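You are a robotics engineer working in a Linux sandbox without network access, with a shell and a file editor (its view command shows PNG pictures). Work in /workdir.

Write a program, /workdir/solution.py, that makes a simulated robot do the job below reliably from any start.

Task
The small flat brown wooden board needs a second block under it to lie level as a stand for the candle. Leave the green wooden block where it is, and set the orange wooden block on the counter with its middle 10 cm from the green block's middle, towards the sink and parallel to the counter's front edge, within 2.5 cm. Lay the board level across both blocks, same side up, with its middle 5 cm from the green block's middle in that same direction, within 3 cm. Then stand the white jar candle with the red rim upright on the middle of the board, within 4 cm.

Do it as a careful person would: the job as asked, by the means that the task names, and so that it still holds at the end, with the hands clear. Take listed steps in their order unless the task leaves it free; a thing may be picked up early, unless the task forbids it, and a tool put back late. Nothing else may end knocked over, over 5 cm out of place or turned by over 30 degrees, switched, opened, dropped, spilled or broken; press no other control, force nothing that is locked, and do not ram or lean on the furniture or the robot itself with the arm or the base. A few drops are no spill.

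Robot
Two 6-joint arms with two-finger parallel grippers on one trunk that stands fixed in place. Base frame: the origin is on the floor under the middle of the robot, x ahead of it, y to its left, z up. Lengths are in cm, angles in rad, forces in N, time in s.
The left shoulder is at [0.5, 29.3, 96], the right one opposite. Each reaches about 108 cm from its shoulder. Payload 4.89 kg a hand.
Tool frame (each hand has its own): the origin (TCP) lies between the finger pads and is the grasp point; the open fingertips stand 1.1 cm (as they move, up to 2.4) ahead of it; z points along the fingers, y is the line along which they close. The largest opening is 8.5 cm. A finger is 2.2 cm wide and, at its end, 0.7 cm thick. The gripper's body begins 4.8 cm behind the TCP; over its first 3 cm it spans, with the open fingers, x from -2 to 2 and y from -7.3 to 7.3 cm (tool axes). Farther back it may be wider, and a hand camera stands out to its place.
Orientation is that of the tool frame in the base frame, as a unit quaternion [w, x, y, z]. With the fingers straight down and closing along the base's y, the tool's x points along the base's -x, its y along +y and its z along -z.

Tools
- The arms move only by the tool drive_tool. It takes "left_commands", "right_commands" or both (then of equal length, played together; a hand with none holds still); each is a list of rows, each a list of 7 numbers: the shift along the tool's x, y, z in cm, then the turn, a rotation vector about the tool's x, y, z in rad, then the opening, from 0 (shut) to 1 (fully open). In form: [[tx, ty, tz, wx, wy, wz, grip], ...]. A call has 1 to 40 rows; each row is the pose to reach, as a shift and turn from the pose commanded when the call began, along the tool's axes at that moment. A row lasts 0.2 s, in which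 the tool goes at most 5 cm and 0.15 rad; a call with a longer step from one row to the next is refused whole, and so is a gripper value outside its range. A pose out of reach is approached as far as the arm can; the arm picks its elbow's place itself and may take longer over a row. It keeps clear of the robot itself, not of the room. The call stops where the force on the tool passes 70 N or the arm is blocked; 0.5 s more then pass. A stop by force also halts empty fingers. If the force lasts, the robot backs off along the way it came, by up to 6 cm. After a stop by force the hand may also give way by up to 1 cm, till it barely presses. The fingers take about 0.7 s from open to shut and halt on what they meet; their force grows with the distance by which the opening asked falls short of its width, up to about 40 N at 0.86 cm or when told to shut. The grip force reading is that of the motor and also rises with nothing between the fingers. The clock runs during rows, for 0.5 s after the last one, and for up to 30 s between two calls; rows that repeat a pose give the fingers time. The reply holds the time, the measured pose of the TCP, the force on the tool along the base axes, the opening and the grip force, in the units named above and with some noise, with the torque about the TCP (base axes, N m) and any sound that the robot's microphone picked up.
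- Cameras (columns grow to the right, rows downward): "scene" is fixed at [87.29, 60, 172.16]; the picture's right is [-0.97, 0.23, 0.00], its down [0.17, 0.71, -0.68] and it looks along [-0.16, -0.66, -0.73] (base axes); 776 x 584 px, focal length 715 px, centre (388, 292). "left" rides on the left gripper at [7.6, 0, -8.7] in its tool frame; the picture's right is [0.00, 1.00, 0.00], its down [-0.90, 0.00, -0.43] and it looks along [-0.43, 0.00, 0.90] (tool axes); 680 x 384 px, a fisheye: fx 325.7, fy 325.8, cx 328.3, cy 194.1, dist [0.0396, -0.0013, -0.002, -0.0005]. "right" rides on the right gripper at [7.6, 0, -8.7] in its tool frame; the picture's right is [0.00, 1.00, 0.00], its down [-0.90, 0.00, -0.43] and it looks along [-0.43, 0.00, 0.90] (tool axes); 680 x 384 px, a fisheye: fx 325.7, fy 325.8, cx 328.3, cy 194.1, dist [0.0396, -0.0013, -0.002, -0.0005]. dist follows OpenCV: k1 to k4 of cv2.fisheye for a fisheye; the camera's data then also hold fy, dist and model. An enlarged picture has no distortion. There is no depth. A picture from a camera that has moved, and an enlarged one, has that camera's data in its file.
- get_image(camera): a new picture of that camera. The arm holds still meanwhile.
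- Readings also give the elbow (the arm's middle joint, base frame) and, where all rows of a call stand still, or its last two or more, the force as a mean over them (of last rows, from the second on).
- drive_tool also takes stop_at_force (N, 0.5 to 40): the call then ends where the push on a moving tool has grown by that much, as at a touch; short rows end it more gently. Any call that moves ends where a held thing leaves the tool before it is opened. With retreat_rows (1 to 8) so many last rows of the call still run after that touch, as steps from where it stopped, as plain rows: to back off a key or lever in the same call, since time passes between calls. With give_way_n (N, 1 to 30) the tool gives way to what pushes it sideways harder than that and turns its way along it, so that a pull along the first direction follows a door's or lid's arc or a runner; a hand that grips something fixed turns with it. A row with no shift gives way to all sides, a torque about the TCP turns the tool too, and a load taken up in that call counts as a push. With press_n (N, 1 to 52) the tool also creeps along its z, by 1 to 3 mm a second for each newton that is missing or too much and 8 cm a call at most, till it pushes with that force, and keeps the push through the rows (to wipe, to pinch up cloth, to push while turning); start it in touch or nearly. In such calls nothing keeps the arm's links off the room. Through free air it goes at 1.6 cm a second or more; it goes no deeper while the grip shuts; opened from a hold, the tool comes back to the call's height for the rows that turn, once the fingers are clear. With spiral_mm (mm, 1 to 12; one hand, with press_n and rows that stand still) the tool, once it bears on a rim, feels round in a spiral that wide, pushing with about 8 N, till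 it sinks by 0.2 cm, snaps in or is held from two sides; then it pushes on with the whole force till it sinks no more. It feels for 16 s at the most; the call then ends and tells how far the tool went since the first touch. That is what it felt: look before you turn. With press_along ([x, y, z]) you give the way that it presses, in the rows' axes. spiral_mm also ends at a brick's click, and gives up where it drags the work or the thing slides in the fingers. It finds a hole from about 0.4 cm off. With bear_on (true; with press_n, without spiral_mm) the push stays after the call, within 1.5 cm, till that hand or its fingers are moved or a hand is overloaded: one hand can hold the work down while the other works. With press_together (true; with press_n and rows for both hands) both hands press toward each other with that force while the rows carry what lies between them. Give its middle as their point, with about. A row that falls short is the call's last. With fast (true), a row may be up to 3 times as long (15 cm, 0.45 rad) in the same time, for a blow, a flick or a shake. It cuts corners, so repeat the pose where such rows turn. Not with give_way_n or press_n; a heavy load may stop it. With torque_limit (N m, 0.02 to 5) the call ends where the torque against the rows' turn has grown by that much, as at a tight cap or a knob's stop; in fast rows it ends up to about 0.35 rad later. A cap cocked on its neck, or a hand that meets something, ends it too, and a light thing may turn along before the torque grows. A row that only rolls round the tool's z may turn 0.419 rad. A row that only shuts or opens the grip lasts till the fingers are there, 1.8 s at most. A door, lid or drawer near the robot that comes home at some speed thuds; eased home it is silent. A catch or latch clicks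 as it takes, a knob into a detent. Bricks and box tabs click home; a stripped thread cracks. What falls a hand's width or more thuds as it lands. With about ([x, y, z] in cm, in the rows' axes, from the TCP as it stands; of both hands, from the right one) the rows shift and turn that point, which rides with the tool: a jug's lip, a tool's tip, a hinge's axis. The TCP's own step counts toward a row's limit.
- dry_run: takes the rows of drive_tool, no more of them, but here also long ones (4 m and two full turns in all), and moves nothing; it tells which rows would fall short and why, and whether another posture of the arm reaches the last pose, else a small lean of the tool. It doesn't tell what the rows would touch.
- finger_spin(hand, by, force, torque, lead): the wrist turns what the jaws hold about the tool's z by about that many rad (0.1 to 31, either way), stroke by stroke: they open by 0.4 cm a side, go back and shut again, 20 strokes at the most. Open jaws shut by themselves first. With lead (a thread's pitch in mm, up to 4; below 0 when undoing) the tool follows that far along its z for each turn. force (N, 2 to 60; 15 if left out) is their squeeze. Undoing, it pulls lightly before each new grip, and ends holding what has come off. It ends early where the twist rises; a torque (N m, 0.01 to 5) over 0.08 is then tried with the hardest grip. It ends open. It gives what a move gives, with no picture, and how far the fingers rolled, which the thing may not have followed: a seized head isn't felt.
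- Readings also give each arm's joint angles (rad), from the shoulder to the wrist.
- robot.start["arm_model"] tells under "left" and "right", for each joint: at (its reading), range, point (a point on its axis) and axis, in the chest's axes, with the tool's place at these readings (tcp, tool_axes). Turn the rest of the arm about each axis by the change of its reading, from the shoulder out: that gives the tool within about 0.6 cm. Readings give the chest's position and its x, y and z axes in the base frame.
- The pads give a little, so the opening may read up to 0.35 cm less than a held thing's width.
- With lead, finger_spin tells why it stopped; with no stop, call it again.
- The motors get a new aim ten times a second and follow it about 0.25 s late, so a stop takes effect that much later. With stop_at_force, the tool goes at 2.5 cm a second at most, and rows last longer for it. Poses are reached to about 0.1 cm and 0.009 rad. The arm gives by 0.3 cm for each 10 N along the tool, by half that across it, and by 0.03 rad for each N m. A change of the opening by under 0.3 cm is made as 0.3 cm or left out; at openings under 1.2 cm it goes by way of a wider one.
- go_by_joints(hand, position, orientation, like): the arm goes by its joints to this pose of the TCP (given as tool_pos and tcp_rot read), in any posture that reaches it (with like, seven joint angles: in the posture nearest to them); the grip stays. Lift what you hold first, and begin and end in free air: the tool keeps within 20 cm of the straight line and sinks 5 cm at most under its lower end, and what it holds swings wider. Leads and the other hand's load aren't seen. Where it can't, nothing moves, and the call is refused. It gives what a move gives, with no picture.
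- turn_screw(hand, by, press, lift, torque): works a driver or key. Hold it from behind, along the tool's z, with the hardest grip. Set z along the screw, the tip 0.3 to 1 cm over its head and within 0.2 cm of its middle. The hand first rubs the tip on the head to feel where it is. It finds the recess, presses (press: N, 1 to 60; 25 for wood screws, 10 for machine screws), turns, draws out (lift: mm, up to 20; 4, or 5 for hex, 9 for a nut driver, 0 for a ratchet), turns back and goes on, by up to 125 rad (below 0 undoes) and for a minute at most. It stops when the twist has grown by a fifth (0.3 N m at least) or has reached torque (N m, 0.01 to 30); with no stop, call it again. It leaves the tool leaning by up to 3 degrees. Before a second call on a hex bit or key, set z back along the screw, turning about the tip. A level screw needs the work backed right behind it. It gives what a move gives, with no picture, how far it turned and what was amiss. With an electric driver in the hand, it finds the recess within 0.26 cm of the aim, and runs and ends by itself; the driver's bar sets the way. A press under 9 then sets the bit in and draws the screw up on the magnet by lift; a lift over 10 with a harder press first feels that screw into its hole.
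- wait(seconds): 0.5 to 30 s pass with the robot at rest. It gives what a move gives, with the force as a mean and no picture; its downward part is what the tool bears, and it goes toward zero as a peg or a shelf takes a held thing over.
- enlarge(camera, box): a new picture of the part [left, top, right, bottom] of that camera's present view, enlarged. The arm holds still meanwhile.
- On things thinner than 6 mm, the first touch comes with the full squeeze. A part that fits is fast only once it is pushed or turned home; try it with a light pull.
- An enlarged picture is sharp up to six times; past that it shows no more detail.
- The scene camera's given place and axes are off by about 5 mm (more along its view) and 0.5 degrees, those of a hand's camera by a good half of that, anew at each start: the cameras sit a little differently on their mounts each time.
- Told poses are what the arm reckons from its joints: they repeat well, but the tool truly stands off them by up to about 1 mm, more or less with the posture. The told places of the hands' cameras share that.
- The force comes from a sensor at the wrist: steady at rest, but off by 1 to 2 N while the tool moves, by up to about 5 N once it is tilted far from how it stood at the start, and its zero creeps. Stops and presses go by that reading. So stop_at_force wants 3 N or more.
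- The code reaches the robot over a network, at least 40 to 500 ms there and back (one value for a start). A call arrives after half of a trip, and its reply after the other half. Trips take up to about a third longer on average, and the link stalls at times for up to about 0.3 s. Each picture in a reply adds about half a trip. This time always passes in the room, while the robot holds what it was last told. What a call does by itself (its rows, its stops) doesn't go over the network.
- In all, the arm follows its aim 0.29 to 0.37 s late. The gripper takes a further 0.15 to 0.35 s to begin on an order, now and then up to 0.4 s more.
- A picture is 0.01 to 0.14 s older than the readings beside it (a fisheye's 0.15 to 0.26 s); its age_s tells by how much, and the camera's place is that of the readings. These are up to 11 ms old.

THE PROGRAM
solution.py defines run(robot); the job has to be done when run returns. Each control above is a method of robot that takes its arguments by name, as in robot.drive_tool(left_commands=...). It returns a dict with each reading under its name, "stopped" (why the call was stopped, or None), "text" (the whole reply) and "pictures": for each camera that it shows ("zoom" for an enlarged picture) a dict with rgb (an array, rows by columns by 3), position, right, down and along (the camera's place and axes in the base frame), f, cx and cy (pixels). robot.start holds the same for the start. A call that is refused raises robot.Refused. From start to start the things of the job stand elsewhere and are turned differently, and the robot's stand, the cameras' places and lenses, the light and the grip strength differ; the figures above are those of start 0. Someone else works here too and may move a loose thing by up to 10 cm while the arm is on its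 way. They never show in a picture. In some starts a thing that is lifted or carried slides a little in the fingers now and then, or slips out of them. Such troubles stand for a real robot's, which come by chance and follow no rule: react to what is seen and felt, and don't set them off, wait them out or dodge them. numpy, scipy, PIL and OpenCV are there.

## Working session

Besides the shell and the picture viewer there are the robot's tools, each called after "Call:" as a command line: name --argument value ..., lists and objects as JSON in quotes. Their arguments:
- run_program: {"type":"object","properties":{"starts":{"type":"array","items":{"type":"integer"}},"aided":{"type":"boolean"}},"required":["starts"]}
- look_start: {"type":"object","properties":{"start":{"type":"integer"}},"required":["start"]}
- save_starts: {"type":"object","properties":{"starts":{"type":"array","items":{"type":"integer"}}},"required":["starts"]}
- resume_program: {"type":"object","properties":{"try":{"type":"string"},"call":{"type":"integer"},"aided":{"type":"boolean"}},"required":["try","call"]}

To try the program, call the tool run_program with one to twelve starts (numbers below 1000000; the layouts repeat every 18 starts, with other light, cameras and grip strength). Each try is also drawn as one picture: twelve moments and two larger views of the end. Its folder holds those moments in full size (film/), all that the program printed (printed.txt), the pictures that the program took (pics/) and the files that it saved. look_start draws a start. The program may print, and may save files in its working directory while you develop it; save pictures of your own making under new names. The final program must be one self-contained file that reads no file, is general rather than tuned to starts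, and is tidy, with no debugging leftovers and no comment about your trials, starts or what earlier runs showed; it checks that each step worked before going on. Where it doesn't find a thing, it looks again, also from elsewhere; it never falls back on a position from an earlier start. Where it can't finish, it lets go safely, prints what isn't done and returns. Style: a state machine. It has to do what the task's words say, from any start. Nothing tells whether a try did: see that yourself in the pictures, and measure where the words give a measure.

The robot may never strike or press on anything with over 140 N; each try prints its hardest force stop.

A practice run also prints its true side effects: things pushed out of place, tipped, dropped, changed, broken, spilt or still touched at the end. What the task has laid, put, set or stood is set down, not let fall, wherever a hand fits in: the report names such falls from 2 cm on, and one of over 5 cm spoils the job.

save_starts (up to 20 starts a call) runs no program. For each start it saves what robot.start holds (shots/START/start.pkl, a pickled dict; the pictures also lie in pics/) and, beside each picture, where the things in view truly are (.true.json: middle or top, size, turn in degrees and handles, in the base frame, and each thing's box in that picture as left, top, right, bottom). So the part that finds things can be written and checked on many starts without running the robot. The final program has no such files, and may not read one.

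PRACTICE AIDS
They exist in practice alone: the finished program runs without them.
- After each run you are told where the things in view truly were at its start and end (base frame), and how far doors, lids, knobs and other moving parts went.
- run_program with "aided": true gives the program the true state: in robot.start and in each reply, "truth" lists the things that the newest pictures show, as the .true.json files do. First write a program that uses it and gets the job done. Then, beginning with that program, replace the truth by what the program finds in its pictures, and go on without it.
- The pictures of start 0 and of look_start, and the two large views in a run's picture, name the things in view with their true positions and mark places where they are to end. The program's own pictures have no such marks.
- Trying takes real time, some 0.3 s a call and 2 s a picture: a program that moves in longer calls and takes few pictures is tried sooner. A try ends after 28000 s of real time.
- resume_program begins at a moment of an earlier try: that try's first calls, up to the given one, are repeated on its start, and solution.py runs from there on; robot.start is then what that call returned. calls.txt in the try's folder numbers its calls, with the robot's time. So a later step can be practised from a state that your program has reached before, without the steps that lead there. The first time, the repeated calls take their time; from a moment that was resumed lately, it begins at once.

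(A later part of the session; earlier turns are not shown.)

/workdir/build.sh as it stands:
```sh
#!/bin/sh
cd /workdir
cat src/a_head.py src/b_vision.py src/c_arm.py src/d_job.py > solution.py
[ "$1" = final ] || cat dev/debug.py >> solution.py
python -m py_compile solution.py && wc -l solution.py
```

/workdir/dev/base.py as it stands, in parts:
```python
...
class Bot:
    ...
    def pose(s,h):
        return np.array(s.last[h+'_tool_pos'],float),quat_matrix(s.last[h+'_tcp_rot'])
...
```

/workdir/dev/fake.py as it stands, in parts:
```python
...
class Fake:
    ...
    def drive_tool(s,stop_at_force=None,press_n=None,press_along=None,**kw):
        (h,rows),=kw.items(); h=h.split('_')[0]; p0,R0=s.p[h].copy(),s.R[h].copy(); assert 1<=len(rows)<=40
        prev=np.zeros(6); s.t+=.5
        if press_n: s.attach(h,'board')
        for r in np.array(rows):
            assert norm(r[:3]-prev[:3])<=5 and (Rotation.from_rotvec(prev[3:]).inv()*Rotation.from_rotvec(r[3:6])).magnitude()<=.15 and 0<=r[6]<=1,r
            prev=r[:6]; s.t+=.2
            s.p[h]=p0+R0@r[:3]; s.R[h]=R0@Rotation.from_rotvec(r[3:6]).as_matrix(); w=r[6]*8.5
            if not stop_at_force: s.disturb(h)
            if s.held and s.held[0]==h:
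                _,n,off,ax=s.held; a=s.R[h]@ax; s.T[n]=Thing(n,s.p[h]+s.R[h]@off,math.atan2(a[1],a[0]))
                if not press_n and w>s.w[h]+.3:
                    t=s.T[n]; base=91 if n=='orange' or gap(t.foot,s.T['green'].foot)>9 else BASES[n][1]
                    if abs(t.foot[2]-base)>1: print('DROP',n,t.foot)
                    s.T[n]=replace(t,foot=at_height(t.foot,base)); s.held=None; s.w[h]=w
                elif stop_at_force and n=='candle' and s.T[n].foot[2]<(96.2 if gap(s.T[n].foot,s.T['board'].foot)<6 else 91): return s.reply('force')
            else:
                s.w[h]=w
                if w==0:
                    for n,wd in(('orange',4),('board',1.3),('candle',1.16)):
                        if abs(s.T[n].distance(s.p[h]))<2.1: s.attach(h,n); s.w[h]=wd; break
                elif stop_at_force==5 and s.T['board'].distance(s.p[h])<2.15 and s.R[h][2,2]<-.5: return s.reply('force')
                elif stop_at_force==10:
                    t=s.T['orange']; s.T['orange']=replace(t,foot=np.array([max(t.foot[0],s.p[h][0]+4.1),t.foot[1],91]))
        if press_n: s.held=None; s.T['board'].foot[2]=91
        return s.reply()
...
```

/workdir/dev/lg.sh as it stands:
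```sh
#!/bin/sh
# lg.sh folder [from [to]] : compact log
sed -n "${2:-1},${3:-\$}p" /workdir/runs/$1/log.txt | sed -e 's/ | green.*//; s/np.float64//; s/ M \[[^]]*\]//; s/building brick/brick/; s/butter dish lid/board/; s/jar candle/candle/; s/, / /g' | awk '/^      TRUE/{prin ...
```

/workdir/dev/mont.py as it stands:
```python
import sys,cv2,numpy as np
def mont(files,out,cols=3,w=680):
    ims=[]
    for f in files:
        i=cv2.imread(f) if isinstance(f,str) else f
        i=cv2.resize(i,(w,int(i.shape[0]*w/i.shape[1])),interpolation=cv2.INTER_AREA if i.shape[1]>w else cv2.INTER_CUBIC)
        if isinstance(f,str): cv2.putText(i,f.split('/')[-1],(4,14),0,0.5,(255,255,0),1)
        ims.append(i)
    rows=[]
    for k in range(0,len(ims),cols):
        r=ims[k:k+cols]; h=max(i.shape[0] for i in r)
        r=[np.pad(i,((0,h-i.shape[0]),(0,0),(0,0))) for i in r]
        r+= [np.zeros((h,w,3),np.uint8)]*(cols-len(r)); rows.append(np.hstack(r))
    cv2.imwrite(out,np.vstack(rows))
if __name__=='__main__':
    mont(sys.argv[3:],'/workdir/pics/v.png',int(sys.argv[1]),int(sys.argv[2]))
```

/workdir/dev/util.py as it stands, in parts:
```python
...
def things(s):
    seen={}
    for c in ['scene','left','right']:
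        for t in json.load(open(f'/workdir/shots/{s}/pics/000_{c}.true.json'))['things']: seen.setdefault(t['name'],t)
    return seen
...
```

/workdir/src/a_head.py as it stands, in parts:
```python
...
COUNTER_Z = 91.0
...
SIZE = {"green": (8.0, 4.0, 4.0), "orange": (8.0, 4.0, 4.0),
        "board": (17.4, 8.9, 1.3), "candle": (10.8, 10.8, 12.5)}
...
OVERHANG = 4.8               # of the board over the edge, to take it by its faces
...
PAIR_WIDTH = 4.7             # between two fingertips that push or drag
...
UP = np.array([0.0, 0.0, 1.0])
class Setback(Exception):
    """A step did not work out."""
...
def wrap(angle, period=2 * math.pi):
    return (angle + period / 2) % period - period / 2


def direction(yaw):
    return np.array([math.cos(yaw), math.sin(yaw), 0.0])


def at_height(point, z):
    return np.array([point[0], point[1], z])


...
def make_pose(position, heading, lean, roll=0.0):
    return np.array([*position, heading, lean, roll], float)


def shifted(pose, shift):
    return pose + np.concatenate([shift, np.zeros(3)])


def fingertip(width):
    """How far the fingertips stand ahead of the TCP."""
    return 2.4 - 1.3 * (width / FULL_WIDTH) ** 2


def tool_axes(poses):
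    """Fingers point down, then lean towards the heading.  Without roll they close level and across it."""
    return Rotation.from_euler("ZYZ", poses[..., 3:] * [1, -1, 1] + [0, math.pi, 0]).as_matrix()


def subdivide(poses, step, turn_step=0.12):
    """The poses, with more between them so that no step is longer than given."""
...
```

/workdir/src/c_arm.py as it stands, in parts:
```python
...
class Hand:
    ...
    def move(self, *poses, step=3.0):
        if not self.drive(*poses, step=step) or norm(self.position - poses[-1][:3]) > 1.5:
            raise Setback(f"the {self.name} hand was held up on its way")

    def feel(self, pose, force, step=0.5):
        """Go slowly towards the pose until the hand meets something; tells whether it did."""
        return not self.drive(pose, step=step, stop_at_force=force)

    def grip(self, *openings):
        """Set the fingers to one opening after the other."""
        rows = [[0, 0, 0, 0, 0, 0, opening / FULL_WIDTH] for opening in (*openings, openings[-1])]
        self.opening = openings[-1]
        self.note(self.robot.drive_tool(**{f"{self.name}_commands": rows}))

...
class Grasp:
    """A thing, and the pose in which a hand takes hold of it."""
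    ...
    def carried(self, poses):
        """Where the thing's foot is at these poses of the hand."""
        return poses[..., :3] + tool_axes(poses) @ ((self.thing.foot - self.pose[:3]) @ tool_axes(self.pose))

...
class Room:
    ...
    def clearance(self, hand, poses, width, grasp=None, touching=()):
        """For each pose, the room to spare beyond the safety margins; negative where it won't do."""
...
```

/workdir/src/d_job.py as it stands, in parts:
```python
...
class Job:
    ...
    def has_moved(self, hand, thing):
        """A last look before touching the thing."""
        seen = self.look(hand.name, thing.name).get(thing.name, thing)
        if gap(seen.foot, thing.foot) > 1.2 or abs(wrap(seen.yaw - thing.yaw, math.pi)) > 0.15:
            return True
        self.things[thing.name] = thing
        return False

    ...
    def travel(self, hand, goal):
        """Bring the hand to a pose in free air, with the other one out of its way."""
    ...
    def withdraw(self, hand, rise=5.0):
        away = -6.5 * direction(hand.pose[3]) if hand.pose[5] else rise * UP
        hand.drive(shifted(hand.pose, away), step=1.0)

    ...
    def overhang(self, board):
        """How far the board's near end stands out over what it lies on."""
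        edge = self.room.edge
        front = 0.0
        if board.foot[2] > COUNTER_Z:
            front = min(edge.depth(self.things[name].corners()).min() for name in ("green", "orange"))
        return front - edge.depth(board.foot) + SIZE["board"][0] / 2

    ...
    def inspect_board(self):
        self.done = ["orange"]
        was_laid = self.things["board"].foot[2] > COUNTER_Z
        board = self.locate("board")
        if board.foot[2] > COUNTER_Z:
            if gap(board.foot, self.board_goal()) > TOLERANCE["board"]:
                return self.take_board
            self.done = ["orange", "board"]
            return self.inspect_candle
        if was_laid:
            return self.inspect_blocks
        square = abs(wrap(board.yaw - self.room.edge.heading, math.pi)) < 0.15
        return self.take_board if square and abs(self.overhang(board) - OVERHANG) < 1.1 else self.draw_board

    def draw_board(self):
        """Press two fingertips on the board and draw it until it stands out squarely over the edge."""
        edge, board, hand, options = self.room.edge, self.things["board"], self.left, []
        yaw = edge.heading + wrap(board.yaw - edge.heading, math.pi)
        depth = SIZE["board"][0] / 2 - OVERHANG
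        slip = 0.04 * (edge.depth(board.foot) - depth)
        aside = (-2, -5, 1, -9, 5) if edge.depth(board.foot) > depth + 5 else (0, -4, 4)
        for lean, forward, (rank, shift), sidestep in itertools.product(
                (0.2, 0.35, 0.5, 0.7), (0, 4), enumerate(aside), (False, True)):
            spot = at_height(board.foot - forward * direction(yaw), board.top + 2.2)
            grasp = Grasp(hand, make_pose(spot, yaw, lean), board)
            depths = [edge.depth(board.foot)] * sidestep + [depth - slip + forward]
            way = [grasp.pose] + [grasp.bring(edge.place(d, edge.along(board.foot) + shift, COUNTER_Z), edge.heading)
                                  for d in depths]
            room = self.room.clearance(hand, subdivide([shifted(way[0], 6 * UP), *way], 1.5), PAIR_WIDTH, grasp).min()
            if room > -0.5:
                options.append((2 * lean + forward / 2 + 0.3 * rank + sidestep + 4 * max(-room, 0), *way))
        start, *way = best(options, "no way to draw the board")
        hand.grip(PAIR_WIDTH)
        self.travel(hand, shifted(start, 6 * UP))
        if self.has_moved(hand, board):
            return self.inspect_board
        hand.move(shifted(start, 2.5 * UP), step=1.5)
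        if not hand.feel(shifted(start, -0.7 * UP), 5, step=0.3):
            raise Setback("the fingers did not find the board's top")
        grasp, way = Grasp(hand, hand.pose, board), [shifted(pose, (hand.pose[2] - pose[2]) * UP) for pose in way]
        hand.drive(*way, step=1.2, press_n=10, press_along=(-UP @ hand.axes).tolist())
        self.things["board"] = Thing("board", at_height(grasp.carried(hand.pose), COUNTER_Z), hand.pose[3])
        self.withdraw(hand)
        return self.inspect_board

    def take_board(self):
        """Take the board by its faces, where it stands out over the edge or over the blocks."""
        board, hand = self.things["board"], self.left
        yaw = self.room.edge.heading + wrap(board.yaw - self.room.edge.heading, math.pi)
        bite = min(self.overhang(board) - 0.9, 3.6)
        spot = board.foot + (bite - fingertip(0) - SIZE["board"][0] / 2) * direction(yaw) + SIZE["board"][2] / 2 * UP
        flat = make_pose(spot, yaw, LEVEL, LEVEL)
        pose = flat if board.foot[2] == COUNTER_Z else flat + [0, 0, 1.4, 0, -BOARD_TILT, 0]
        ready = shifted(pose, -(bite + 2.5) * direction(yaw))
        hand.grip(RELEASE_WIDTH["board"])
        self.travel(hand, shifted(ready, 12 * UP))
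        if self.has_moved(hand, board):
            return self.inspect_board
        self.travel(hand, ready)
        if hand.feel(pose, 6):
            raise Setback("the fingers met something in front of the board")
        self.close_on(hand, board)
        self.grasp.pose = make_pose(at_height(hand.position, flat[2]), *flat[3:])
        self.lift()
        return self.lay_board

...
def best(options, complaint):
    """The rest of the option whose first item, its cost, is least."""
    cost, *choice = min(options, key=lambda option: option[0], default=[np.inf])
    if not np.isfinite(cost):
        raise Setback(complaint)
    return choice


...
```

```bash
cd /workdir && dev/lg.sh 008_start7 | grep -E "press_n|-> board|STATE (take|lay|stand)" | cut -c1-150; grep -A3 "TRUE butter" runs/008_start7/log.txt | grep butter | uniq; dev/lg.sh 008_start0 | grep -E "press_n"; grep "TRUE butter" runs/008_start0/log.txt | uniq; cat dev/e2.py | head -40; grep -i -E "drag|TRUE" runs/003_start7/printed.txt | head; ls runs/008_start0/pics | head -40; python dev/mont.py 2 800 runs/008_start0/pics/*44*left.png runs/008_start0/pics/*47*left.png
```

```text
STATE take_block
   look ('right' 'board') -> board [83.3 20.25 91.0] yaw -0 seen 1.00 (0.3s)
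   look ('left' 'board') -> board [83.3 20.54 91.0] yaw 0 seen 1.00 (0.4s)
37 t 68.7 drive left 19 {'press_n': 10} p [62.7 18.18 94.56] F [5.9 0.4 9.4] w 4.8 gf 1.5 
   look ('left' 'board') -> board [66.96 18.96 91.0] yaw 1 seen 0.99 (0.4s)
   look ('left' 'board') -> board [66.96 18.94 91.0] yaw 1 seen 0.96 (0.8s)
   look ('left' 'board') -> board [66.96 18.94 91.0] yaw 1 seen 0.98 (0.6s)
50 t 88.8 drive left 5 {'press_n': 10} p [63.36 19.04 94.57] F [6.2 1.4 10.2] w 4.8 gf 0.9 
   look ('left' 'board') -> board [66.94 18.93 91.0] yaw 1 seen 0.99 (0.6s)
   look ('left' 'board') -> board [66.96 18.93 91.0] yaw 1 seen 0.98 (0.6s)
60 t 105.7 drive left 5 {'press_n': 10} p [63.44 18.94 94.56] F [6.2 1.4 9.8] w 4.8 gf 1.7 
   look ('left' 'board') -> board [65.47 18.91 91.0] yaw 0 seen 0.98 (0.6s)
   look ('left' 'board') -> board [65.47 18.93 91.0] yaw 1 seen 0.98 (0.6s)
70 t 122.6 drive left 3 {'press_n': 10} p [63.5 18.97 94.56] F [5.8 0.9 9.2] w 4.8 gf 1.6 
   look ('left' 'board') -> board [65.44 18.93 91.0] yaw 0 seen 0.95 (0.6s)
   look ('left' 'board') -> board [65.4 18.89 91.0] yaw 0 seen 0.98 (0.6s)
80 t 139.4 drive left 3 {'press_n': 10} p [63.5 18.98 94.56] F [5.1 1.0 8.7] w 4.8 gf 1.7 
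   look ('left' 'board') -> board [65.45 18.92 91.0] yaw 0 seen 0.98 (0.7s)
   look ('left' 'board') -> board [65.45 18.91 91.0] yaw 0 seen 0.98 (0.6s)
90 t 156.0 drive left 3 {'press_n': 10} p [63.43 18.9 94.57] F [5.1 0.7 7.4] w 4.8 gf 0.9 
   look ('left' 'board') -> board [64.37 18.88 91.0] yaw 0 seen 0.94 (0.7s)
STATE take_board
   look ('left' 'board') -> board [63.98 18.43 91.0] yaw 1 seen 0.93 (0.4s)
STATE lay_board
   look ('left' 'board') -> board [70.16 2.07 95.0] yaw -0 seen 0.98 (0.4s)
STATE take_candle
STATE stand_candle
      TRUE butter dish lid [83.4, 20.1, 91.6] yaw 0.0 tilt 0 
      TRUE butter dish lid [67.1, 18.5, 91.6] yaw 1.0 tilt 0 
      TRUE butter dish lid [67.1, 18.5, 91.6] yaw 0.0 tilt 0 
      TRUE butter dish lid [65.6, 18.5, 91.6] yaw 0.0 tilt 0 
      TRUE butter dish lid [65.5, 18.5, 91.6] yaw 0.0 tilt 0 
      TRUE butter dish lid [64.5, 18.5, 91.6] yaw 0.0 tilt 0 
      TRUE butter dish lid [70.5, 1.7, 95.6] yaw -1.0 tilt 0 
37 t 77.0 drive left 17 {'press_n': 10} p [72.53 12.11 94.62] F [7.0 0.4 11.4] w 4.76 gf 1.5 
50 t 101.3 drive left 5 {'press_n': 10} p [73.08 12.45 94.62] F [6.0 -1.0 10.2] w 4.76 gf 0.8 
63 t 126.0 drive left 6 {'press_n': 10} p [73.09 12.58 94.61] F [6.0 1.0 9.4] w 4.76 gf 1.5 
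76 t 150.6 drive left 5 {'press_n': 10} p [73.07 12.45 94.6] F [5.6 0.1 8.9] w 4.76 gf 1.1 
89 t 175.3 drive left 6 {'press_n': 10} p [73.03 12.47 94.62] F [4.7 0.1 9.2] w 4.76 gf 1.1 
102 t 199.5 drive left 5 {'press_n': 10} p [73.03 12.47 94.6] F [5.3 -0.8 8.8] w 4.76 gf 1.1 
115 t 223.9 drive left 5 {'press_n': 10} p [73.14 12.53 94.63] F [5.5 0.6 8.6] w 4.76 gf 1.0 
128 t 248.4 drive left 6 {'press_n': 10} p [73.07 12.49 94.64] F [5.6 -0.4 9.5] w 4.76 gf 1.1 
141 t 273.1 drive left 6 {'press_n': 10} p [73.1 12.56 94.6] F [6.8 0.6 10.9] w 4.76 gf 1.5 
      TRUE butter dish lid [90.9, 13.9, 91.6] yaw 0.0 tilt 0 
      TRUE butter dish lid [77.8, 12.5, 91.6] yaw 0.0 tilt 0 
def tr(b,name,cam='scene'):
    r=b.r.get_image(camera=cam); t=truth(r,name); print('   TRUE',t); return t
def run(robot):
    b=Bot(robot)
    B=np.array(truth(robot.start,'butter dish lid')['centre']); C=np.array(truth(robot.start,'jar candle')['centre'])
    edge=truth(robot.start,'toaster counter')['top'][0]-21.5
    L=Arm(robot.start,'left'); Rr=Arm(robot.start,'right')
    R=down_frame(0,0.2)
    b.move('left',[([B[0]-1,B[1],110],R),([B[0]-1,B[1],96],R)],grip=0.55)
    robot.get_image(camera='left')
    b.move('left',[([B[0]-1,B[1],92],R)],stop_at_force=5,step=0.5)
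    p,_=b.pose('left')
    b.move('left',[(p+[-3,-1,0],R),(p+[edge+3.7-B[0],-1,0],R)],step=1.2,press_n=10,press_along=list(R.T@[0,0,-1]))
    tr(b,'butter dish lid')
    p,_=b.pose('left')
    b.move('left',[(p+[0,0,15],R)])
    t=tr(b,'butter dish lid','left')
    # candle
    R=down_frame(0,0.7)
    G=np.array([C[0],C[1]+5.15,101.5])
    b.move('right',[(G+[0,0,12],R)],grip=0.5)
    robot.get_image(camera='right')
    b.move('right',[(G,R)],step=1.5,stop_at_force=10)
    b.setgrip('right',0)
    tr(b,'jar candle'); zoom(b,'scene',G,200)
    b.move('right',[(G+[0,0,3],R)],step=0.5)
    b.last=robot.wait(seconds=1); b.note('wait',['right'])
    tr(b,'jar candle'); zoom(b,'scene',G,200)
    b.move('right',[(G+[10,10,3],R),(G+[0,0,3],R)],step=2)
    tr(b,'jar candle')
    b.move('right',[(G-[0,0,1],R)],step=0.4,stop_at_force=12)
    tr(b,'jar candle')
    b.setgrip('right',0.5)
    b.move('right',[(G+[0,0,12],R)])
    tr(b,'jar candle')
    # flip
    b.move('left',[([42,15,112],down_frame(0,0.5))])
    R=down_frame(0,math.pi/2,math.pi/2); P=np.array([48,19.,105])
    q=L.ik(P,R,True); print(q)
    qq=Rot.from_matrix(R).as_quat()
   TRUE {'name': 'butter dish lid', 'centre': [64.8, 19.5, 91.6], 'size': [17.4, 8.9, 1.3], 'yaw': 0.0, 'tilt': 0, 'foot_top_z': [91.0, 92.3]}
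   TRUE {'name': 'butter dish lid', 'centre': [64.8, 19.5, 91.6], 'size': [17.4, 8.9, 1.3], 'yaw': 0.0, 'tilt': 0, 'foot_top_z': [91.0, 92.3]}
   TRUE {'name': 'jar candle', 'centre': [69.2, -41.2, 97.3], 'size': [10.8, 10.8, 12.5], 'yaw': 156.0, 'tilt': 0, 'foot_top_z': [91.0, 103.5]}
   TRUE {'name': 'jar candle', 'centre': [69.2, -41.1, 100.3], 'size': [10.8, 10.8, 12.5], 'yaw': 157.0, 'tilt': 1, 'foot_top_z': [93.9, 106.6]}
   TRUE {'name': 'jar candle', 'centre': [69.1, -41.2, 100.2], 'size': [10.8, 10.8, 12.5], 'yaw': 157.0, 'tilt': 0, 'foot_top_z': [94.0, 106.5]}
   TRUE {'name': 'jar candle', 'centre': [69.1, -41.1, 97.3], 'size': [10.8, 10.8, 12.5], 'yaw': 157.0, 'tilt': 0, 'foot_top_z': [91.0, 103.6]}
   TRUE {'name': 'jar candle', 'centre': [69.2, -41.1, 97.2], 'size': [10.8, 10.8, 12.5], 'yaw': 156.0, 'tilt': 0, 'foot_top_z': [91.0, 103.5]}
000_left.json
000_left.png
000_right.json
000_right.png
000_scene.json
000_scene.png
001_scene.json
001_scene.png
003_left.json
003_left.png
006_right.json
006_right.png
011_right.json
011_right.png
015_right.json
015_right.png
020_right.json
020_right.png
031_right.json
031_right.png
034_right.json
034_right.png
038_right.json
038_right.png
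043_left.json
043_left.png
053_left.json
053_left.png
056_left.json
056_left.png
060_left.json
060_left.png
069_left.json
069_left.png
073_left.json
073_left.png
077_left.json
077_left.png
086_left.json
086_left.png[ WARN:0@0.014] global loadsave.cpp:275 findDecoder imread_('runs/008_start0/pics/*44*left.png'): can't open/read file: check file path/integrity
Traceback (most recent call last):
  File "/workdir/dev/mont.py", line 16, in <module>
    mont(sys.argv[3:],'/workdir/pics/v.png',int(sys.argv[1]),int(sys.argv[2]))
    ~~~~^^^^^^^^^^^^^^^^^^^^^^^^^^^^^^^^^^^^^^^^^^^^^^^^^^^^^^^^^^^^^^^^^^^^^^
  File "/workdir/dev/mont.py", line 6, in mont
    i=cv2.resize(i,(w,int(i.shape[0]*w/i.shape[1])),interpolation=cv2.INTER_AREA if i.shape[1]>w else cv2.INTER_CUBIC)
                          ^^^^^^^
AttributeError: 'NoneType' object has no attribute 'shape'
```

```bash
cd /workdir && python - <<'E'
s=open('src/d_job.py').read()
a=s.index("    def draw_board(self):"); b=s.index("    def take_board(self):")
s=s[:a]+'''    def draw_board(self):
        """Hook two fingertips behind the board and draw it along its length, out over the edge."""
        edge, board, hand, options = self.room.edge, self.things["board"], self.left, []
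        yaw = edge.heading + wrap(board.yaw - edge.heading, math.pi)
        length, _, thickness = SIZE["board"]
        stroke = (OVERHANG - self.overhang(board)) / math.cos(yaw - edge.heading)
        for lean in (0.0, 0.2, 0.35, 0.5, 0.65):
            corner = tool_axes(make_pose(UP, yaw, lean)) @ [1.1, 0, fingertip(PAIR_WIDTH)]
            behind = length / 2 + (thickness - 0.5) * math.tan(lean)
            grasp = Grasp(hand, make_pose(board.foot + behind * direction(yaw) + 0.4 * UP - corner, yaw, lean), board)
            start, end = (shifted(grasp.pose, distance * direction(yaw)) for distance in (1.3, -stroke))
            room = min(self.room.clearance(hand, [shifted(start, 4 * UP), start], PAIR_WIDTH, touching=["board"]).min(),
                       self.room.clearance(hand, subdivide([grasp.pose, end], 1.5), PAIR_WIDTH, grasp).min())
            if room > -0.5:
                options.append((lean + 4 * max(-room, 0), grasp, start, end))
        grasp, start, end = best(options, "no way to draw the board")
        hand.grip(PAIR_WIDTH)
        self.travel(hand, shifted(start, 4 * UP))
        if self.has_moved(hand, board):
            return self.inspect_board
        if hand.feel(start, 5) and hand.pose[2] > start[2] + 0.4:
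            raise Setback("the fingers met something behind the board")
        blocked = hand.feel(end, 15)
        self.things["board"] = replace(board, foot=at_height(grasp.carried(hand.pose), COUNTER_Z))
        hand.move(shifted(hand.pose, 0.8 * direction(yaw)), step=0.8)
        self.withdraw(hand)
        if blocked:
            raise Setback("the board would not slide")
        return self.inspect_board

'''+s[b:]
s=s.replace("return self.take_board if square and abs(self.overhang(board) - OVERHANG) < 1.1 else self.draw_board","return self.take_board if self.overhang(board) > OVERHANG - 1 else self.draw_board")
s=s.replace("        square = abs(wrap(board.yaw - self.room.edge.heading, math.pi)) < 0.15\n","")
open('src/d_job.py','w').write(s)
s=open('dev/fake.py').read()
s=s.replace("                elif stop_at_force==10:","""                elif stop_at_force==15:
                    t=s.T['board']; a=direction(t.yaw); lean=math.acos(min(1,-s.R[h][2,2])); c=s.p[h]+s.R[h]@[1.1,0,2.0]
                    s.T['board']=replace(t,foot=t.foot+a*min(0,(c-t.foot)@a-8.7-0.8*math.tan(lean)))
                elif stop_at_force==10:""")
open('dev/fake.py','w').write(s)
E
cd dev; timeout 550 python fake.py 0 17 | uniq | awk '/job is done/{getline; n++; next} {print} END{print n, "done"}'; cd ..; ./build.sh
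```

```text
18 done
1136 solution.py
```

Call:
run_program --starts '[0,2,6]' --aided true

```text
start 0: the program ran to its end; ended at 279 s after 119 calls; force stops 0; side effects: none; picture: runs/009_start0/film.png
truly, at the start (base frame, cm): building brick middle [74.5, -25.5, 93.0], turned -90.0 degrees; toaster counter top [91.0, -20.0, 91.0], turned -90.0 degrees; butter dish lid middle [90.9, 13.9, 91.6], turned 0.0 degrees; jar candle middle [89.7, -44.7, 97.2], turned -102.0 degrees
truly, at the end (base frame, cm): building brick middle [89.0, -3.8, 93.0], turned -90.0 degrees; toaster counter top [91.0, -20.0, 91.0], turned -90.0 degrees; butter dish lid middle [73.1, 14.0, 91.6], turned 0.0 degrees; jar candle middle [89.7, -44.7, 97.2], turned -102.0 degrees
truly, parts that move: toaster browning dial turns from 0 (shut) to 250 (open) degrees: 100 at the start, 100 to 100 on the way, 100 at the end; toaster lever slides from 0 (shut) to 76 (open) mm: -0 at the start, -0 to -0 on the way, -0 at the end; utensil drawer slides from 0 (shut) to 450 (open) mm: 0 at the start, 0 to 0 on the way, 0 at the end; cutlery drawer slides from 0 (shut) to 450 (open) mm: 0 at the start, 0 to 0 on the way, 0 at the end; toaster cancel button slides from 0 (shut) to 2 (open) mm: -0 at the start, -0 to -0 on the way, -0 at the end; sink tap turns from 0 (shut) to 70 (open) degrees: 0 at the start, 0 to 0 on the way, 0 at the end; sink lamp switch turns from -25 (shut) to 25 (open) degrees: 25 at the start, 25 to 25 on the way, 25 at the end
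Not done: lay the board, stand the candle.

start 2: the program ran to its end; ended at 713 s after 282 calls; force stops 0; side effects: jar candle tipped; building brick was pushed out of place; picture: runs/009_start2/film.png
truly, at the start (base frame, cm): building brick middle [79.3, -37.1, 93.0], turned -90.0 degrees; toaster counter top [86.0, -20.0, 91.0], turned -90.0 degrees; butter dish lid middle [74.4, 25.3, 91.6], turned 0.0 degrees; jar candle middle [89.7, -23.3, 97.2], turned 162.0 degrees
truly, at the end (base frame, cm): building brick middle [100.0, 8.2, 93.0], turned -101.0 degrees; toaster counter top [86.0, -20.0, 91.0], turned -90.0 degrees; butter dish lid middle [99.9, 6.8, 95.6], turned -39.0 degrees; jar candle middle [104.5, -15.7, 96.4], turned -139.0 degrees
truly, parts that move: toaster lever slides from 0 (shut) to 76 (open) mm: -0 at the start, -0 to -0 on the way, -0 at the end; toaster browning dial turns from 0 (shut) to 250 (open) degrees: 100 at the start, 100 to 100 on the way, 100 at the end; cutlery drawer slides from 0 (shut) to 450 (open) mm: 0 at the start, 0 to 0 on the way, 0 at the end; utensil drawer slides from 0 (shut) to 450 (open) mm: 0 at the start, 0 to 0 on the way, 0 at the end; toaster cancel button slides from 0 (shut) to 2 (open) mm: -0 at the start, -0 to -0 on the way, -0 at the end; sink tap turns from 0 (shut) to 70 (open) degrees: 0 at the start, 0 to 0 on the way, 0 at the end; tap spout turns from -75 (shut) to 60 (open) degrees: -42 at the start, -42 to -42 on the way, -42 at the end; sink lamp switch turns from -25 (shut) to 25 (open) degrees: 25 at the start, 25 to 25 on the way, 25 at the end
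take_candle: no way to carry the candle
inspect_candle: not found: candle
inspect_candle: not found: candle
inspect_candle: not found: candle
inspect_candle: not found: candle
inspect_candle: not found: candle
inspect_candle: not found: candle
Not done: stand the candle.

start 6: the program ran to its end; ended at 368 s after 150 calls; force stops 2, the hardest at 70 N; side effects: none; picture: runs/009_start6/film.png
truly, at the start (base frame, cm): building brick middle [73.4, -9.7, 93.0], turned -90.0 degrees; toaster counter top [86.0, -10.0, 91.0], turned -90.0 degrees; butter dish lid middle [97.8, 31.2, 91.6], turned 0.0 degrees; jar candle middle [91.1, -12.7, 97.2], turned -75.0 degrees
truly, at the end (base frame, cm): building brick middle [88.1, 18.4, 93.0], turned -90.0 degrees; toaster counter top [86.0, -10.0, 91.0], turned -90.0 degrees; butter dish lid middle [88.0, 13.1, 95.6], turned -2.0 degrees; jar candle middle [88.6, 13.3, 102.5], turned -45.0 degrees
truly, parts that move: toaster browning dial turns from 0 (shut) to 250 (open) degrees: 100 at the start, 100 to 100 on the way, 100 at the end; cutlery drawer slides from 0 (shut) to 450 (open) mm: 0 at the start, 0 to 0 on the way, 0 at the end; toaster lever slides from 0 (shut) to 76 (open) mm: -0 at the start, -0 to -0 on the way, -0 at the end; toaster cancel button slides from 0 (shut) to 2 (open) mm: -0 at the start, -0 to -0 on the way, -0 at the end; utensil drawer slides from 0 (shut) to 450 (open) mm: 0 at the start, 0 to 0 on the way, 0 at the end; sink tap turns from 0 (shut) to 70 (open) degrees: 0 at the start, 0 to 0 on the way, 0 at the end; tap spout turns from -75 (shut) to 60 (open) degrees: -42 at the start, -42 to -42 on the way, -42 at the end
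lay_board: the left hand was held up on its way
lay_board: the left hand was held up on its way
stand_candle: the left hand was held up on its way
The job is done.
```

```bash
cd /workdir && cat > dev/lg.sh <<'E'
#!/bin/sh
# lg.sh folder [first_call [last_call]] : compact log; truth only when it changes
python3 - "$@" <<'P'
import sys,re
a=sys.argv; lo=int(a[2]) if len(a)>2 else 0; hi=int(a[3]) if len(a)>3 else 9999
n=0; seen=set(); out=[]
for l in open(f'/workdir/runs/{a[1]}/log.txt'):
    l=l.rstrip(); m=re.match(r'(\d+) ',l)
    if m: n=int(m[1])
    if 'TRUE' in l:
        if l in seen: continue
        seen.add(l); l='      T'+l[10:]
    l=re.sub(r' \| green.*| M \[[^]]*\]|np.float64| gf [\d.]+| \(\d\.\ds\)|; the commanded.*| hand\)|drive ','',l)
    for x,y in (('building brick','brick'),('butter dish lid','board'),('jar candle','candle'),(', ',' '),("{'stop_at_force': ",'{'),('the force on the tool changed by as much as was asked','touch'),('STOP stopped in ','STOP '),('.0 ',' '),('.0]',']')): l=l.replace(x,y)
    if lo<=n<=hi: print(l[:230])
P
E
dev/lg.sh 009_start0 30 62; echo; dev/lg.sh 009_start6 36 150 | grep -v -E "route|image"
```

```text
30 t 54.4 image right eye [88.2 9.6 115.7]
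   look ('right' 'board') -> board [91.12 14.08 91] yaw 0 seen 1.00
STATE draw_board
31 t 56.9 left 2  p [40 41.81 119.87] F [0.1 -0.6 0.5] w 4.73
   route right [40 -42 120 0 0 0]
32 t 62.3 right 23  p [39.87 -41.82 120.2] F [0.9 0.1 0.2] w 8.51
   route left [101.6 14.1 97.7 0 0.5 0]
33 t 67.6 left 22  p [101.49 14.09 97.68] F [-1 0.5 0.4] w 4.73
34 t 67.6 image left eye [90.6 14.1 101.6]
   look ('left' 'board') -> 
35 t 70.5 left 9 {5} p [101.58 14.12 93.72] F [0.4 -0.1 1] w 4.73
36 t 79.4 left 40 {15} p [82.36 14.18 93.69] F [1.9 -1.4 2.7] w 4.73
37 t 80.6 left 2  p [83.06 14.12 93.67] F [-0.4 -0.1 0.8] w 4.73
38 t 82.7 left 6  p [83.09 14.13 98.6] F [-0.8 0 0.1] w 4.73
STATE inspect_board
   route left [77.3 16.5 105.7 0.5 -0.3 -0]
39 t 86.1 left 13  p [77.33 16.54 105.86] F [0.6 -0.7 0] w 4.73
40 t 87.9 left 2  p [77.32 16.54 105.86] F [0.7 -0.4 0] w 8.51
41 t 87.9 image left eye [73.1 14.2 116.4]
      T board [73.1 14 91.6] yaw 0 tilt 0
   look ('left' 'board') -> board [72.86 13.89 91] yaw -1 seen 0.91
STATE take_board
42 t 90.3 left 2  p [77.32 16.54 105.86] F [0.5 -0.9 -0.2] w 5.43
   route left [51.7 15.1 114 -0 0.5 0]
43 t 93.8 left 13  p [51.65 15.05 113.91] F [0.4 0.1 0.6] w 5.43
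44 t 98.9 go_by left 0  p [57.73 19.05 109.97] F [-0.1 0.8 0.4] w 5.43
   route left [59.3 14 103.7 -0 1.6 1.6]
45 t 100.5 left 4  p [59.2 14.05 103.62] F [-0.4 1.7 1.4] w 5.43
46 t 100.5 image left eye [50.6 21.8 103.6]
   look ('left' 'board') -> board [71.51 14.46 91] yaw -1 seen 0.90
STATE inspect_board
   route left [57.7 19 110 -0 1.6 1.6]
47 t 103.2 left 4  p [57.72 19.03 110.04] F [-0.1 1.6 0.5] w 5.43
48 t 108.3 go_by left 0  p [51.69 15.08 113.97] F [-0.3 -0.2 0.1] w 5.43
   route left [76.2 14.5 105.7 0 -0.3 -0]
49 t 111 left 9  p [76.22 14.55 105.83] F [1 -1 0] w 5.43
50 t 112.9 left 2  p [76.24 14.56 105.85] F [0.7 -0.7 -0.3] w 8.51
51 t 112.9 image left eye [71.3 14.5 116.3]
   look ('left' 'board') -> board [72.82 13.92 91] yaw -1 seen 0.90
STATE take_board
52 t 115.2 left 2  p [76.24 14.55 105.86] F [1.1 -0.9 -0.4] w 5.43
   route left [51.7 15.1 114 -0 0.5 0]
53 t 117.9 left 9  p [51.69 15.02 114.03] F [0.1 0 0.5] w 5.43
54 t 123.1 go_by left 0  p [57.75 19.02 110.01] F [-0.4 1.3 1.1] w 5.43
   route left [59.2 14.1 103.7 -0 1.6 1.6]
55 t 124.8 left 4  p [59.19 14.06 103.65] F [-0.8 1.4 1.2] w 5.43
56 t 124.8 image left eye [50.5 21.8 103.6]
   look ('left' 'board') -> board [71.68 14.48 91] yaw -1 seen 0.91
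STATE inspect_board
   route left [57.7 19 110 -0 1.6 1.6]
57 t 127.6 left 4  p [57.72 19.07 110.03] F [0 1.6 0.7] w 5.43
58 t 132.6 go_by left 0  p [51.69 15.06 113.97] F [0 -0.1 0.2] w 5.43
   route left [76.4 14.5 105.7 0 -0.3 -0]
59 t 135.2 left 9  p [76.29 14.51 105.66] F [1.3 -0.7 -0.7] w 5.43
60 t 136.9 left 2  p [76.33 14.5 105.68] F [0.5 -0.8 0.1] w 8.51
61 t 136.9 image left eye [71.5 14.4 116.2]
   look ('left' 'board') -> board [72.85 13.93 91] yaw -1 seen 0.91
STATE take_board
62 t 139.2 left 2  p [76.33 14.5 105.68] F [0.5 -0.7 0] w 5.43
   route left [51.7 15.1 114 -0 0.5 0]

36 t 83.3 left 21 {15} p [77.99 31.18 93.6] F [0.1 1.2 2.7] w 4.72
37 t 84.7 left 3  p [78.73 31.21 93.57] F [-1.6 1 1.2] w 4.72
38 t 86.7 left 6  p [78.74 31.18 98.6] F [-1.9 1 0.9] w 4.72
STATE inspect_board
39 t 89.4 left 9  p [73.68 31.15 105.75] F [0.9 -0.1 0.3] w 4.72
40 t 91 left 2  p [73.69 31.15 105.72] F [0.8 -0.6 -0.1] w 8.52
      T board [68.9 34 91.6] yaw 0 tilt 0
   look ('left' 'board') -> board [69.22 33.95 91] yaw 0 seen 0.83
STATE take_board
42 t 93.4 left 2  p [73.69 31.15 105.73] F [0.5 -0.5 -0.1] w 5.44
43 t 96.5 left 11  p [47.6 15.1 114.05] F [-0.7 0.9 0.9] w 5.44
44 t 101.6 go_by left 0  p [53.53 19.04 109.97] F [-1.2 1.6 1.3] w 5.44
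45 t 103.7 left 6  p [55.63 33.79 103.74] F [-1.6 1.9 1.2] w 5.44
   look ('left' 'board') -> board [68.62 33.72 91] yaw -0 seen 0.92
47 t 106.6 left 5  p [55.58 33.78 91.62] F [-1.5 2.3 1.2] w 5.44
48 t 110.2 left 14 {6} p [61.71 33.91 91.64] F [-2.3 1.8 1.5] w 5.44
49 t 112.3 left 2  p [61.78 33.96 91.66] F [-2 1.8 1.6] w 1.28
50 t 113.7 left 3  p [61.7 33.92 93.14] F [-2.1 1.2 0.1] w 1.28
STATE lay_board
51 t 116.6 left 17  p [70.01 21.26 96.69] F [-21.1 4.9 16.8] w 1.28 STOP row 10 (left: the force on the tool passed its limit at 70 N (the readings are from after the stop)
STATE recover
52 t 119.3 left 9  p [61.74 33.91 93.13] F [-1 1.7 1.1] w 1.28
53 t 121.6 left 8 {5} p [61.77 33.9 91.65] F [-1.2 1.5 1.4] w 1.28 STOP row 8 (left: touch
54 t 124.5 left 6  p [61.77 33.9 91.65] F [-1.4 1.7 1.6] w 5.48
55 t 126.9 left 8  p [55.33 33.81 91.63] F [-1.4 2.1 1.5] w 5.48
56 t 129.4 left 8  p [53.55 19 110.02] F [-2 2.3 0.7] w 5.44
57 t 134.5 go_by left 0  p [47.59 15.04 113.98] F [-1 0.7 0.9] w 5.44
58 t 137.5 left 11  p [73.77 34 105.78] F [0.4 -0.2 -0.4] w 5.44
59 t 139.3 left 2  p [73.82 33.89 105.83] F [0.6 0.1 -0.2] w 8.52
   look ('left' 'board') -> board [69.11 34 91] yaw 0 seen 0.90
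STATE inspect_blocks
61 t 144.6 left 19  p [85.63 12.57 108.45] F [-0.3 0.5 1] w 8.52
62 t 145.9 left 2  p [85.63 12.6 108.45] F [-0.2 0.2 0.7] w 8.52
   look ('left' 'green') -> green [87.99 8.42 91] yaw -90 seen 1.00
64 t 148.1 left 4  p [85.67 22.58 108.47] F [0.2 0.1 0.2] w 8.52
65 t 149.3 left 2  p [85.68 22.59 108.47] F [0.3 -0.2 0.3] w 8.52
   look ('left' 'orange') -> orange [88.03 18.57 91] yaw -90 seen 1.00
STATE inspect_board
67 t 152.7 left 9  p [66.68 38.04 105.81] F [0.2 -0.2 0.6] w 8.52
68 t 153.9 left 2  p [66.7 38.02 105.81] F [0.1 -0.2 0.4] w 8.52
   look ('left' 'board') -> board [68.65 34.1 91] yaw 0 seen 0.94
STATE take_board
70 t 156.1 left 2  p [66.7 38.02 105.81] F [0.3 0.3 0.2] w 5.44
71 t 162.2 left 26  p [47.65 14.94 114.06] F [-0.6 0.9 1.1] w 5.44
72 t 167.3 go_by left 0  p [53.5 19.04 110.02] F [-1 1.8 1.3] w 5.44
73 t 169.3 left 6  p [55.02 33.96 103.72] F [-1.6 1.7 1.3] w 5.44
   look ('left' 'board') -> board [68.55 33.69 91] yaw -0 seen 0.90
75 t 172.6 left 5  p [55.03 34.03 91.61] F [-1.5 2 1.5] w 5.44
76 t 176.2 left 14 {6} p [61.19 34.07 91.63] F [-1.7 2.1 1.5] w 5.44
77 t 178.5 left 2  p [61.19 34.07 91.66] F [-1.7 2.1 3.1] w 1.28
78 t 179.9 left 3  p [61.24 34.01 93.09] F [-1.7 1.8 0] w 1.28
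STATE lay_board
79 t 183 left 17  p [70.73 19.86 97.14] F [-2.5 2.5 -0.9] w 1.28 STOP row 11 (left: the force on the tool passed its limit at 70 N (the readings are from after the stop)
STATE recover
80 t 185.9 left 10  p [61.28 34 93.15] F [-1.6 1.8 0.6] w 1.28
81 t 188.2 left 8 {5} p [61.22 34.08 91.64] F [-1.3 1.7 1.8] w 1.28 STOP row 8 (left: touch
82 t 191.4 left 6  p [61.22 34.08 91.64] F [-1.2 1.6 1.4] w 5.4
83 t 193.8 left 8  p [54.74 33.99 91.63] F [-1.3 1.7 0.9] w 5.4
84 t 196.3 left 8  p [53.6 19.04 110] F [-1.5 2.3 1] w 5.4
85 t 201.4 go_by left 0  p [47.53 15.04 114.05] F [-1.3 0.2 0.7] w 5.4
86 t 205.3 left 11  p [73.36 34.1 105.73] F [1.1 0.3 -0.1] w 5.4
87 t 206.9 left 2  p [73.37 34.11 105.79] F [1 0.1 -0.5] w 8.52
      T board [69 33.9 91.6] yaw 0 tilt 0
   look ('left' 'board') -> board [69.2 33.97 91] yaw 0 seen 0.90
STATE inspect_blocks
89 t 212.3 left 19  p [85.65 12.53 108.46] F [-0.4 0.3 0.1] w 8.52
90 t 214.3 left 2  p [85.72 12.46 108.37] F [-0.3 0.6 0.7] w 8.52
   look ('left' 'green') -> green [87.99 8.42 91] yaw -90 seen 1.00
92 t 216.5 left 4  p [85.64 22.68 108.42] F [0.3 -0.4 0.6] w 8.52
93 t 217.8 left 2  p [85.62 22.67 108.38] F [0.1 -0.1 0.8] w 8.52
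   look ('left' 'orange') -> orange [88.03 18.57 91] yaw -90 seen 1.00
STATE inspect_board
95 t 220.8 left 8  p [66.89 38.06 105.8] F [0.3 0.2 0.1] w 8.52
96 t 222.1 left 2  p [66.92 38.05 105.8] F [0.1 0.2 0.1] w 8.52
   look ('left' 'board') -> board [68.78 34.08 91] yaw 0 seen 0.94
STATE take_board
98 t 224.4 left 2  p [66.92 38.05 105.81] F [-0.1 -0.1 0.4] w 5.4
99 t 230.5 left 26  p [47.46 15.1 114.17] F [-0.4 1.3 0.8] w 5.4
100 t 235.6 go_by left 0  p [53.53 18.97 110.02] F [-1.5 1.7 2] w 5.4
101 t 237.6 left 6  p [55.17 34.06 103.55] F [-1.6 1.7 1.7] w 5.4
   look ('left' 'board') -> board [68.69 33.63 91] yaw -0 seen 0.90
103 t 240.6 left 5  p [55.09 34.02 91.71] F [-1.5 1.7 2] w 5.4
104 t 244.2 left 14 {6} p [61.33 34.05 91.6] F [-2.1 1.6 1.1] w 5.4
105 t 246.3 left 2  p [61.32 34.05 91.64] F [-1.7 2 1.1] w 1.28
106 t 247.7 left 3  p [61.32 34.03 93.12] F [-1.3 1.7 0.3] w 1.28
STATE lay_board
107 t 252.1 left 17  p [80.55 13.43 98.78] F [-1.9 1.7 0.2] w 1.28
108 t 254.8 left 9 {4} p [80.57 13.36 97.23] F [-1.5 1.9 1.1] w 1.28 STOP row 9 (left: touch
109 t 257.9 left 6  p [80.58 13.37 97.24] F [-1.6 1.9 1.6] w 5.44
110 t 260.3 left 8  p [74.08 13.39 97.26] F [-1.6 1.7 1.4] w 5.44
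STATE inspect_board
111 t 262.9 left 9  p [53.46 19.04 109.88] F [-1.2 1.6 1.1] w 5.44
112 t 268.2 go_by left 0  p [47.57 14.99 114] F [-1.2 0.7 1] w 5.44
113 t 274.3 left 26  p [85.42 17.51 109.62] F [0.2 -0.1 0.2] w 5.44
114 t 276.1 left 2  p [85.41 17.51 109.64] F [-0.2 0 0.7] w 8.52
      T board [88 13.1 95.6] yaw -1 tilt 0
   look ('left' 'board') -> board [87.87 13.29 95] yaw -2 seen 0.99
STATE inspect_candle
116 t 279.3 left 8  p [87.25 -4.93 114.09] F [-0.2 0.7 0.4] w 8.52
117 t 280.5 left 2  p [87.26 -4.89 114.08] F [0.3 0.9 0.1] w 8.52
   look ('left' 'candle') -> candle [91.04 -12.65 91] yaw 0 seen 1.00
STATE take_candle
119 t 282.9 left 2  p [87.26 -4.89 114.08] F [0.4 0.4 -0.2] w 4.24
120 t 291 left 35  p [91.6 -7.66 108.14] F [-1.6 1.6 1.3] w 4.24
   look ('left' 'candle') -> candle [92.01 -12.84 91] yaw 0 seen 1.00
122 t 295.1 left 14 {5} p [91.51 -7.61 102.03] F [-1.7 1.1 1.4] w 4.24
123 t 297 left 2  p [91.49 -7.63 102.06] F [-1.8 0.1 2.9] w 1.2
124 t 298.4 left 3  p [91.57 -7.58 103.33] F [-1.7 1.5 -4] w 0.96
STATE stand_candle
125 t 300.6 left 16  p [89.87 3.75 106.81] F [-1.6 1.1 1.2] w 0 STOP row 7 (left: the held thing left the tool
STATE recover
126 t 303.7 left 6  p [89.86 3.75 106.83] F [-1.6 1 1.3] w 4.2
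127 t 305.9 left 7  p [89.87 3.71 112.83] F [-1.3 1.3 1.7] w 4.2
128 t 313.6 left 34  p [85.75 5 115.72] F [0.1 0.3 0.3] w 4.2
129 t 315.5 left 2  p [85.73 5.02 115.75] F [0.2 0.1 0.4] w 8.52
      T candle [91.1 -3.8 97.2] yaw -50 tilt 0
   look ('left' 'candle') -> candle [91.07 -3.68 91] yaw 0 seen 1.00
STATE inspect_board
131 t 317.9 left 5  p [85.58 17.38 109.72] F [0 0.5 1] w 8.52
132 t 319.1 left 2  p [85.6 17.4 109.72] F [-0.3 0.3 0.4] w 8.52
   look ('left' 'board') -> board [87.89 13.29 95] yaw -2 seen 0.99
STATE inspect_candle
134 t 321.9 left 6  p [87.42 2.56 115.69] F [-0.2 0.6 0.2] w 8.52
135 t 323.2 left 2  p [87.41 2.56 115.7] F [-0.3 0.1 0.4] w 8.52
   look ('left' 'candle') -> candle [91.08 -3.71 91] yaw 0 seen 1.00
STATE take_candle
137 t 325.7 left 2  p [87.41 2.56 115.7] F [-0.2 0 0.5] w 4.24
138 t 333 left 31  p [91.59 1.21 107.53] F [-1.1 1.1 0.9] w 4.24
   look ('left' 'candle') -> candle [91.85 -3.84 91] yaw 0 seen 0.97
140 t 337.2 left 14 {5} p [91.54 1.3 101.45] F [-1 0.5 1.5] w 4.24
141 t 339.1 left 2  p [91.51 1.28 101.47] F [-0.5 -0.5 1.6] w 0.92
142 t 340.5 left 3  p [91.61 1.43 102.87] F [-1.3 1.1 -4.5] w 0.92
STATE stand_candle
143 t 343.8 left 12  p [88.47 18.29 109.16] F [-1.1 0.6 -4.1] w 0.92
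144 t 346.9 left 13 {5} p [88.48 18.3 106.78] F [-1.8 1.1 -2.5] w 0.92 STOP row 12 (left: touch
145 t 349.7 left 6  p [88.49 18.3 106.78] F [-1.4 0.9 1] w 4.2
146 t 352 left 7  p [88.5 18.28 112.77] F [-0.8 1.2 0.3] w 4.2
STATE inspect_candle
147 t 358.9 left 30  p [83.97 15.71 122.26] F [-0.7 0.3 0.4] w 4.2
148 t 361 left 2  p [83.97 15.7 122.27] F [-0.2 0.7 0.6] w 8.52
      T board [88 13.1 95.6] yaw -2 tilt 0
      T candle [88.6 13.3 102.5] yaw -45 tilt 0
   look ('left' 'candle') -> candle [88.44 13.31 96.3] yaw 0 seen 1.00
150 t 367.4 left 26  p [40.14 42.16 119.8] F [0 0 0.3] w 8.52
END 367.4 150 survey inspect_blocks take_block set_block inspect_blocks inspect_board draw_board inspect_board take_board lay_board recover inspect_blocks inspect_board take_board lay_board recover inspect_blocks inspect_board tak
```

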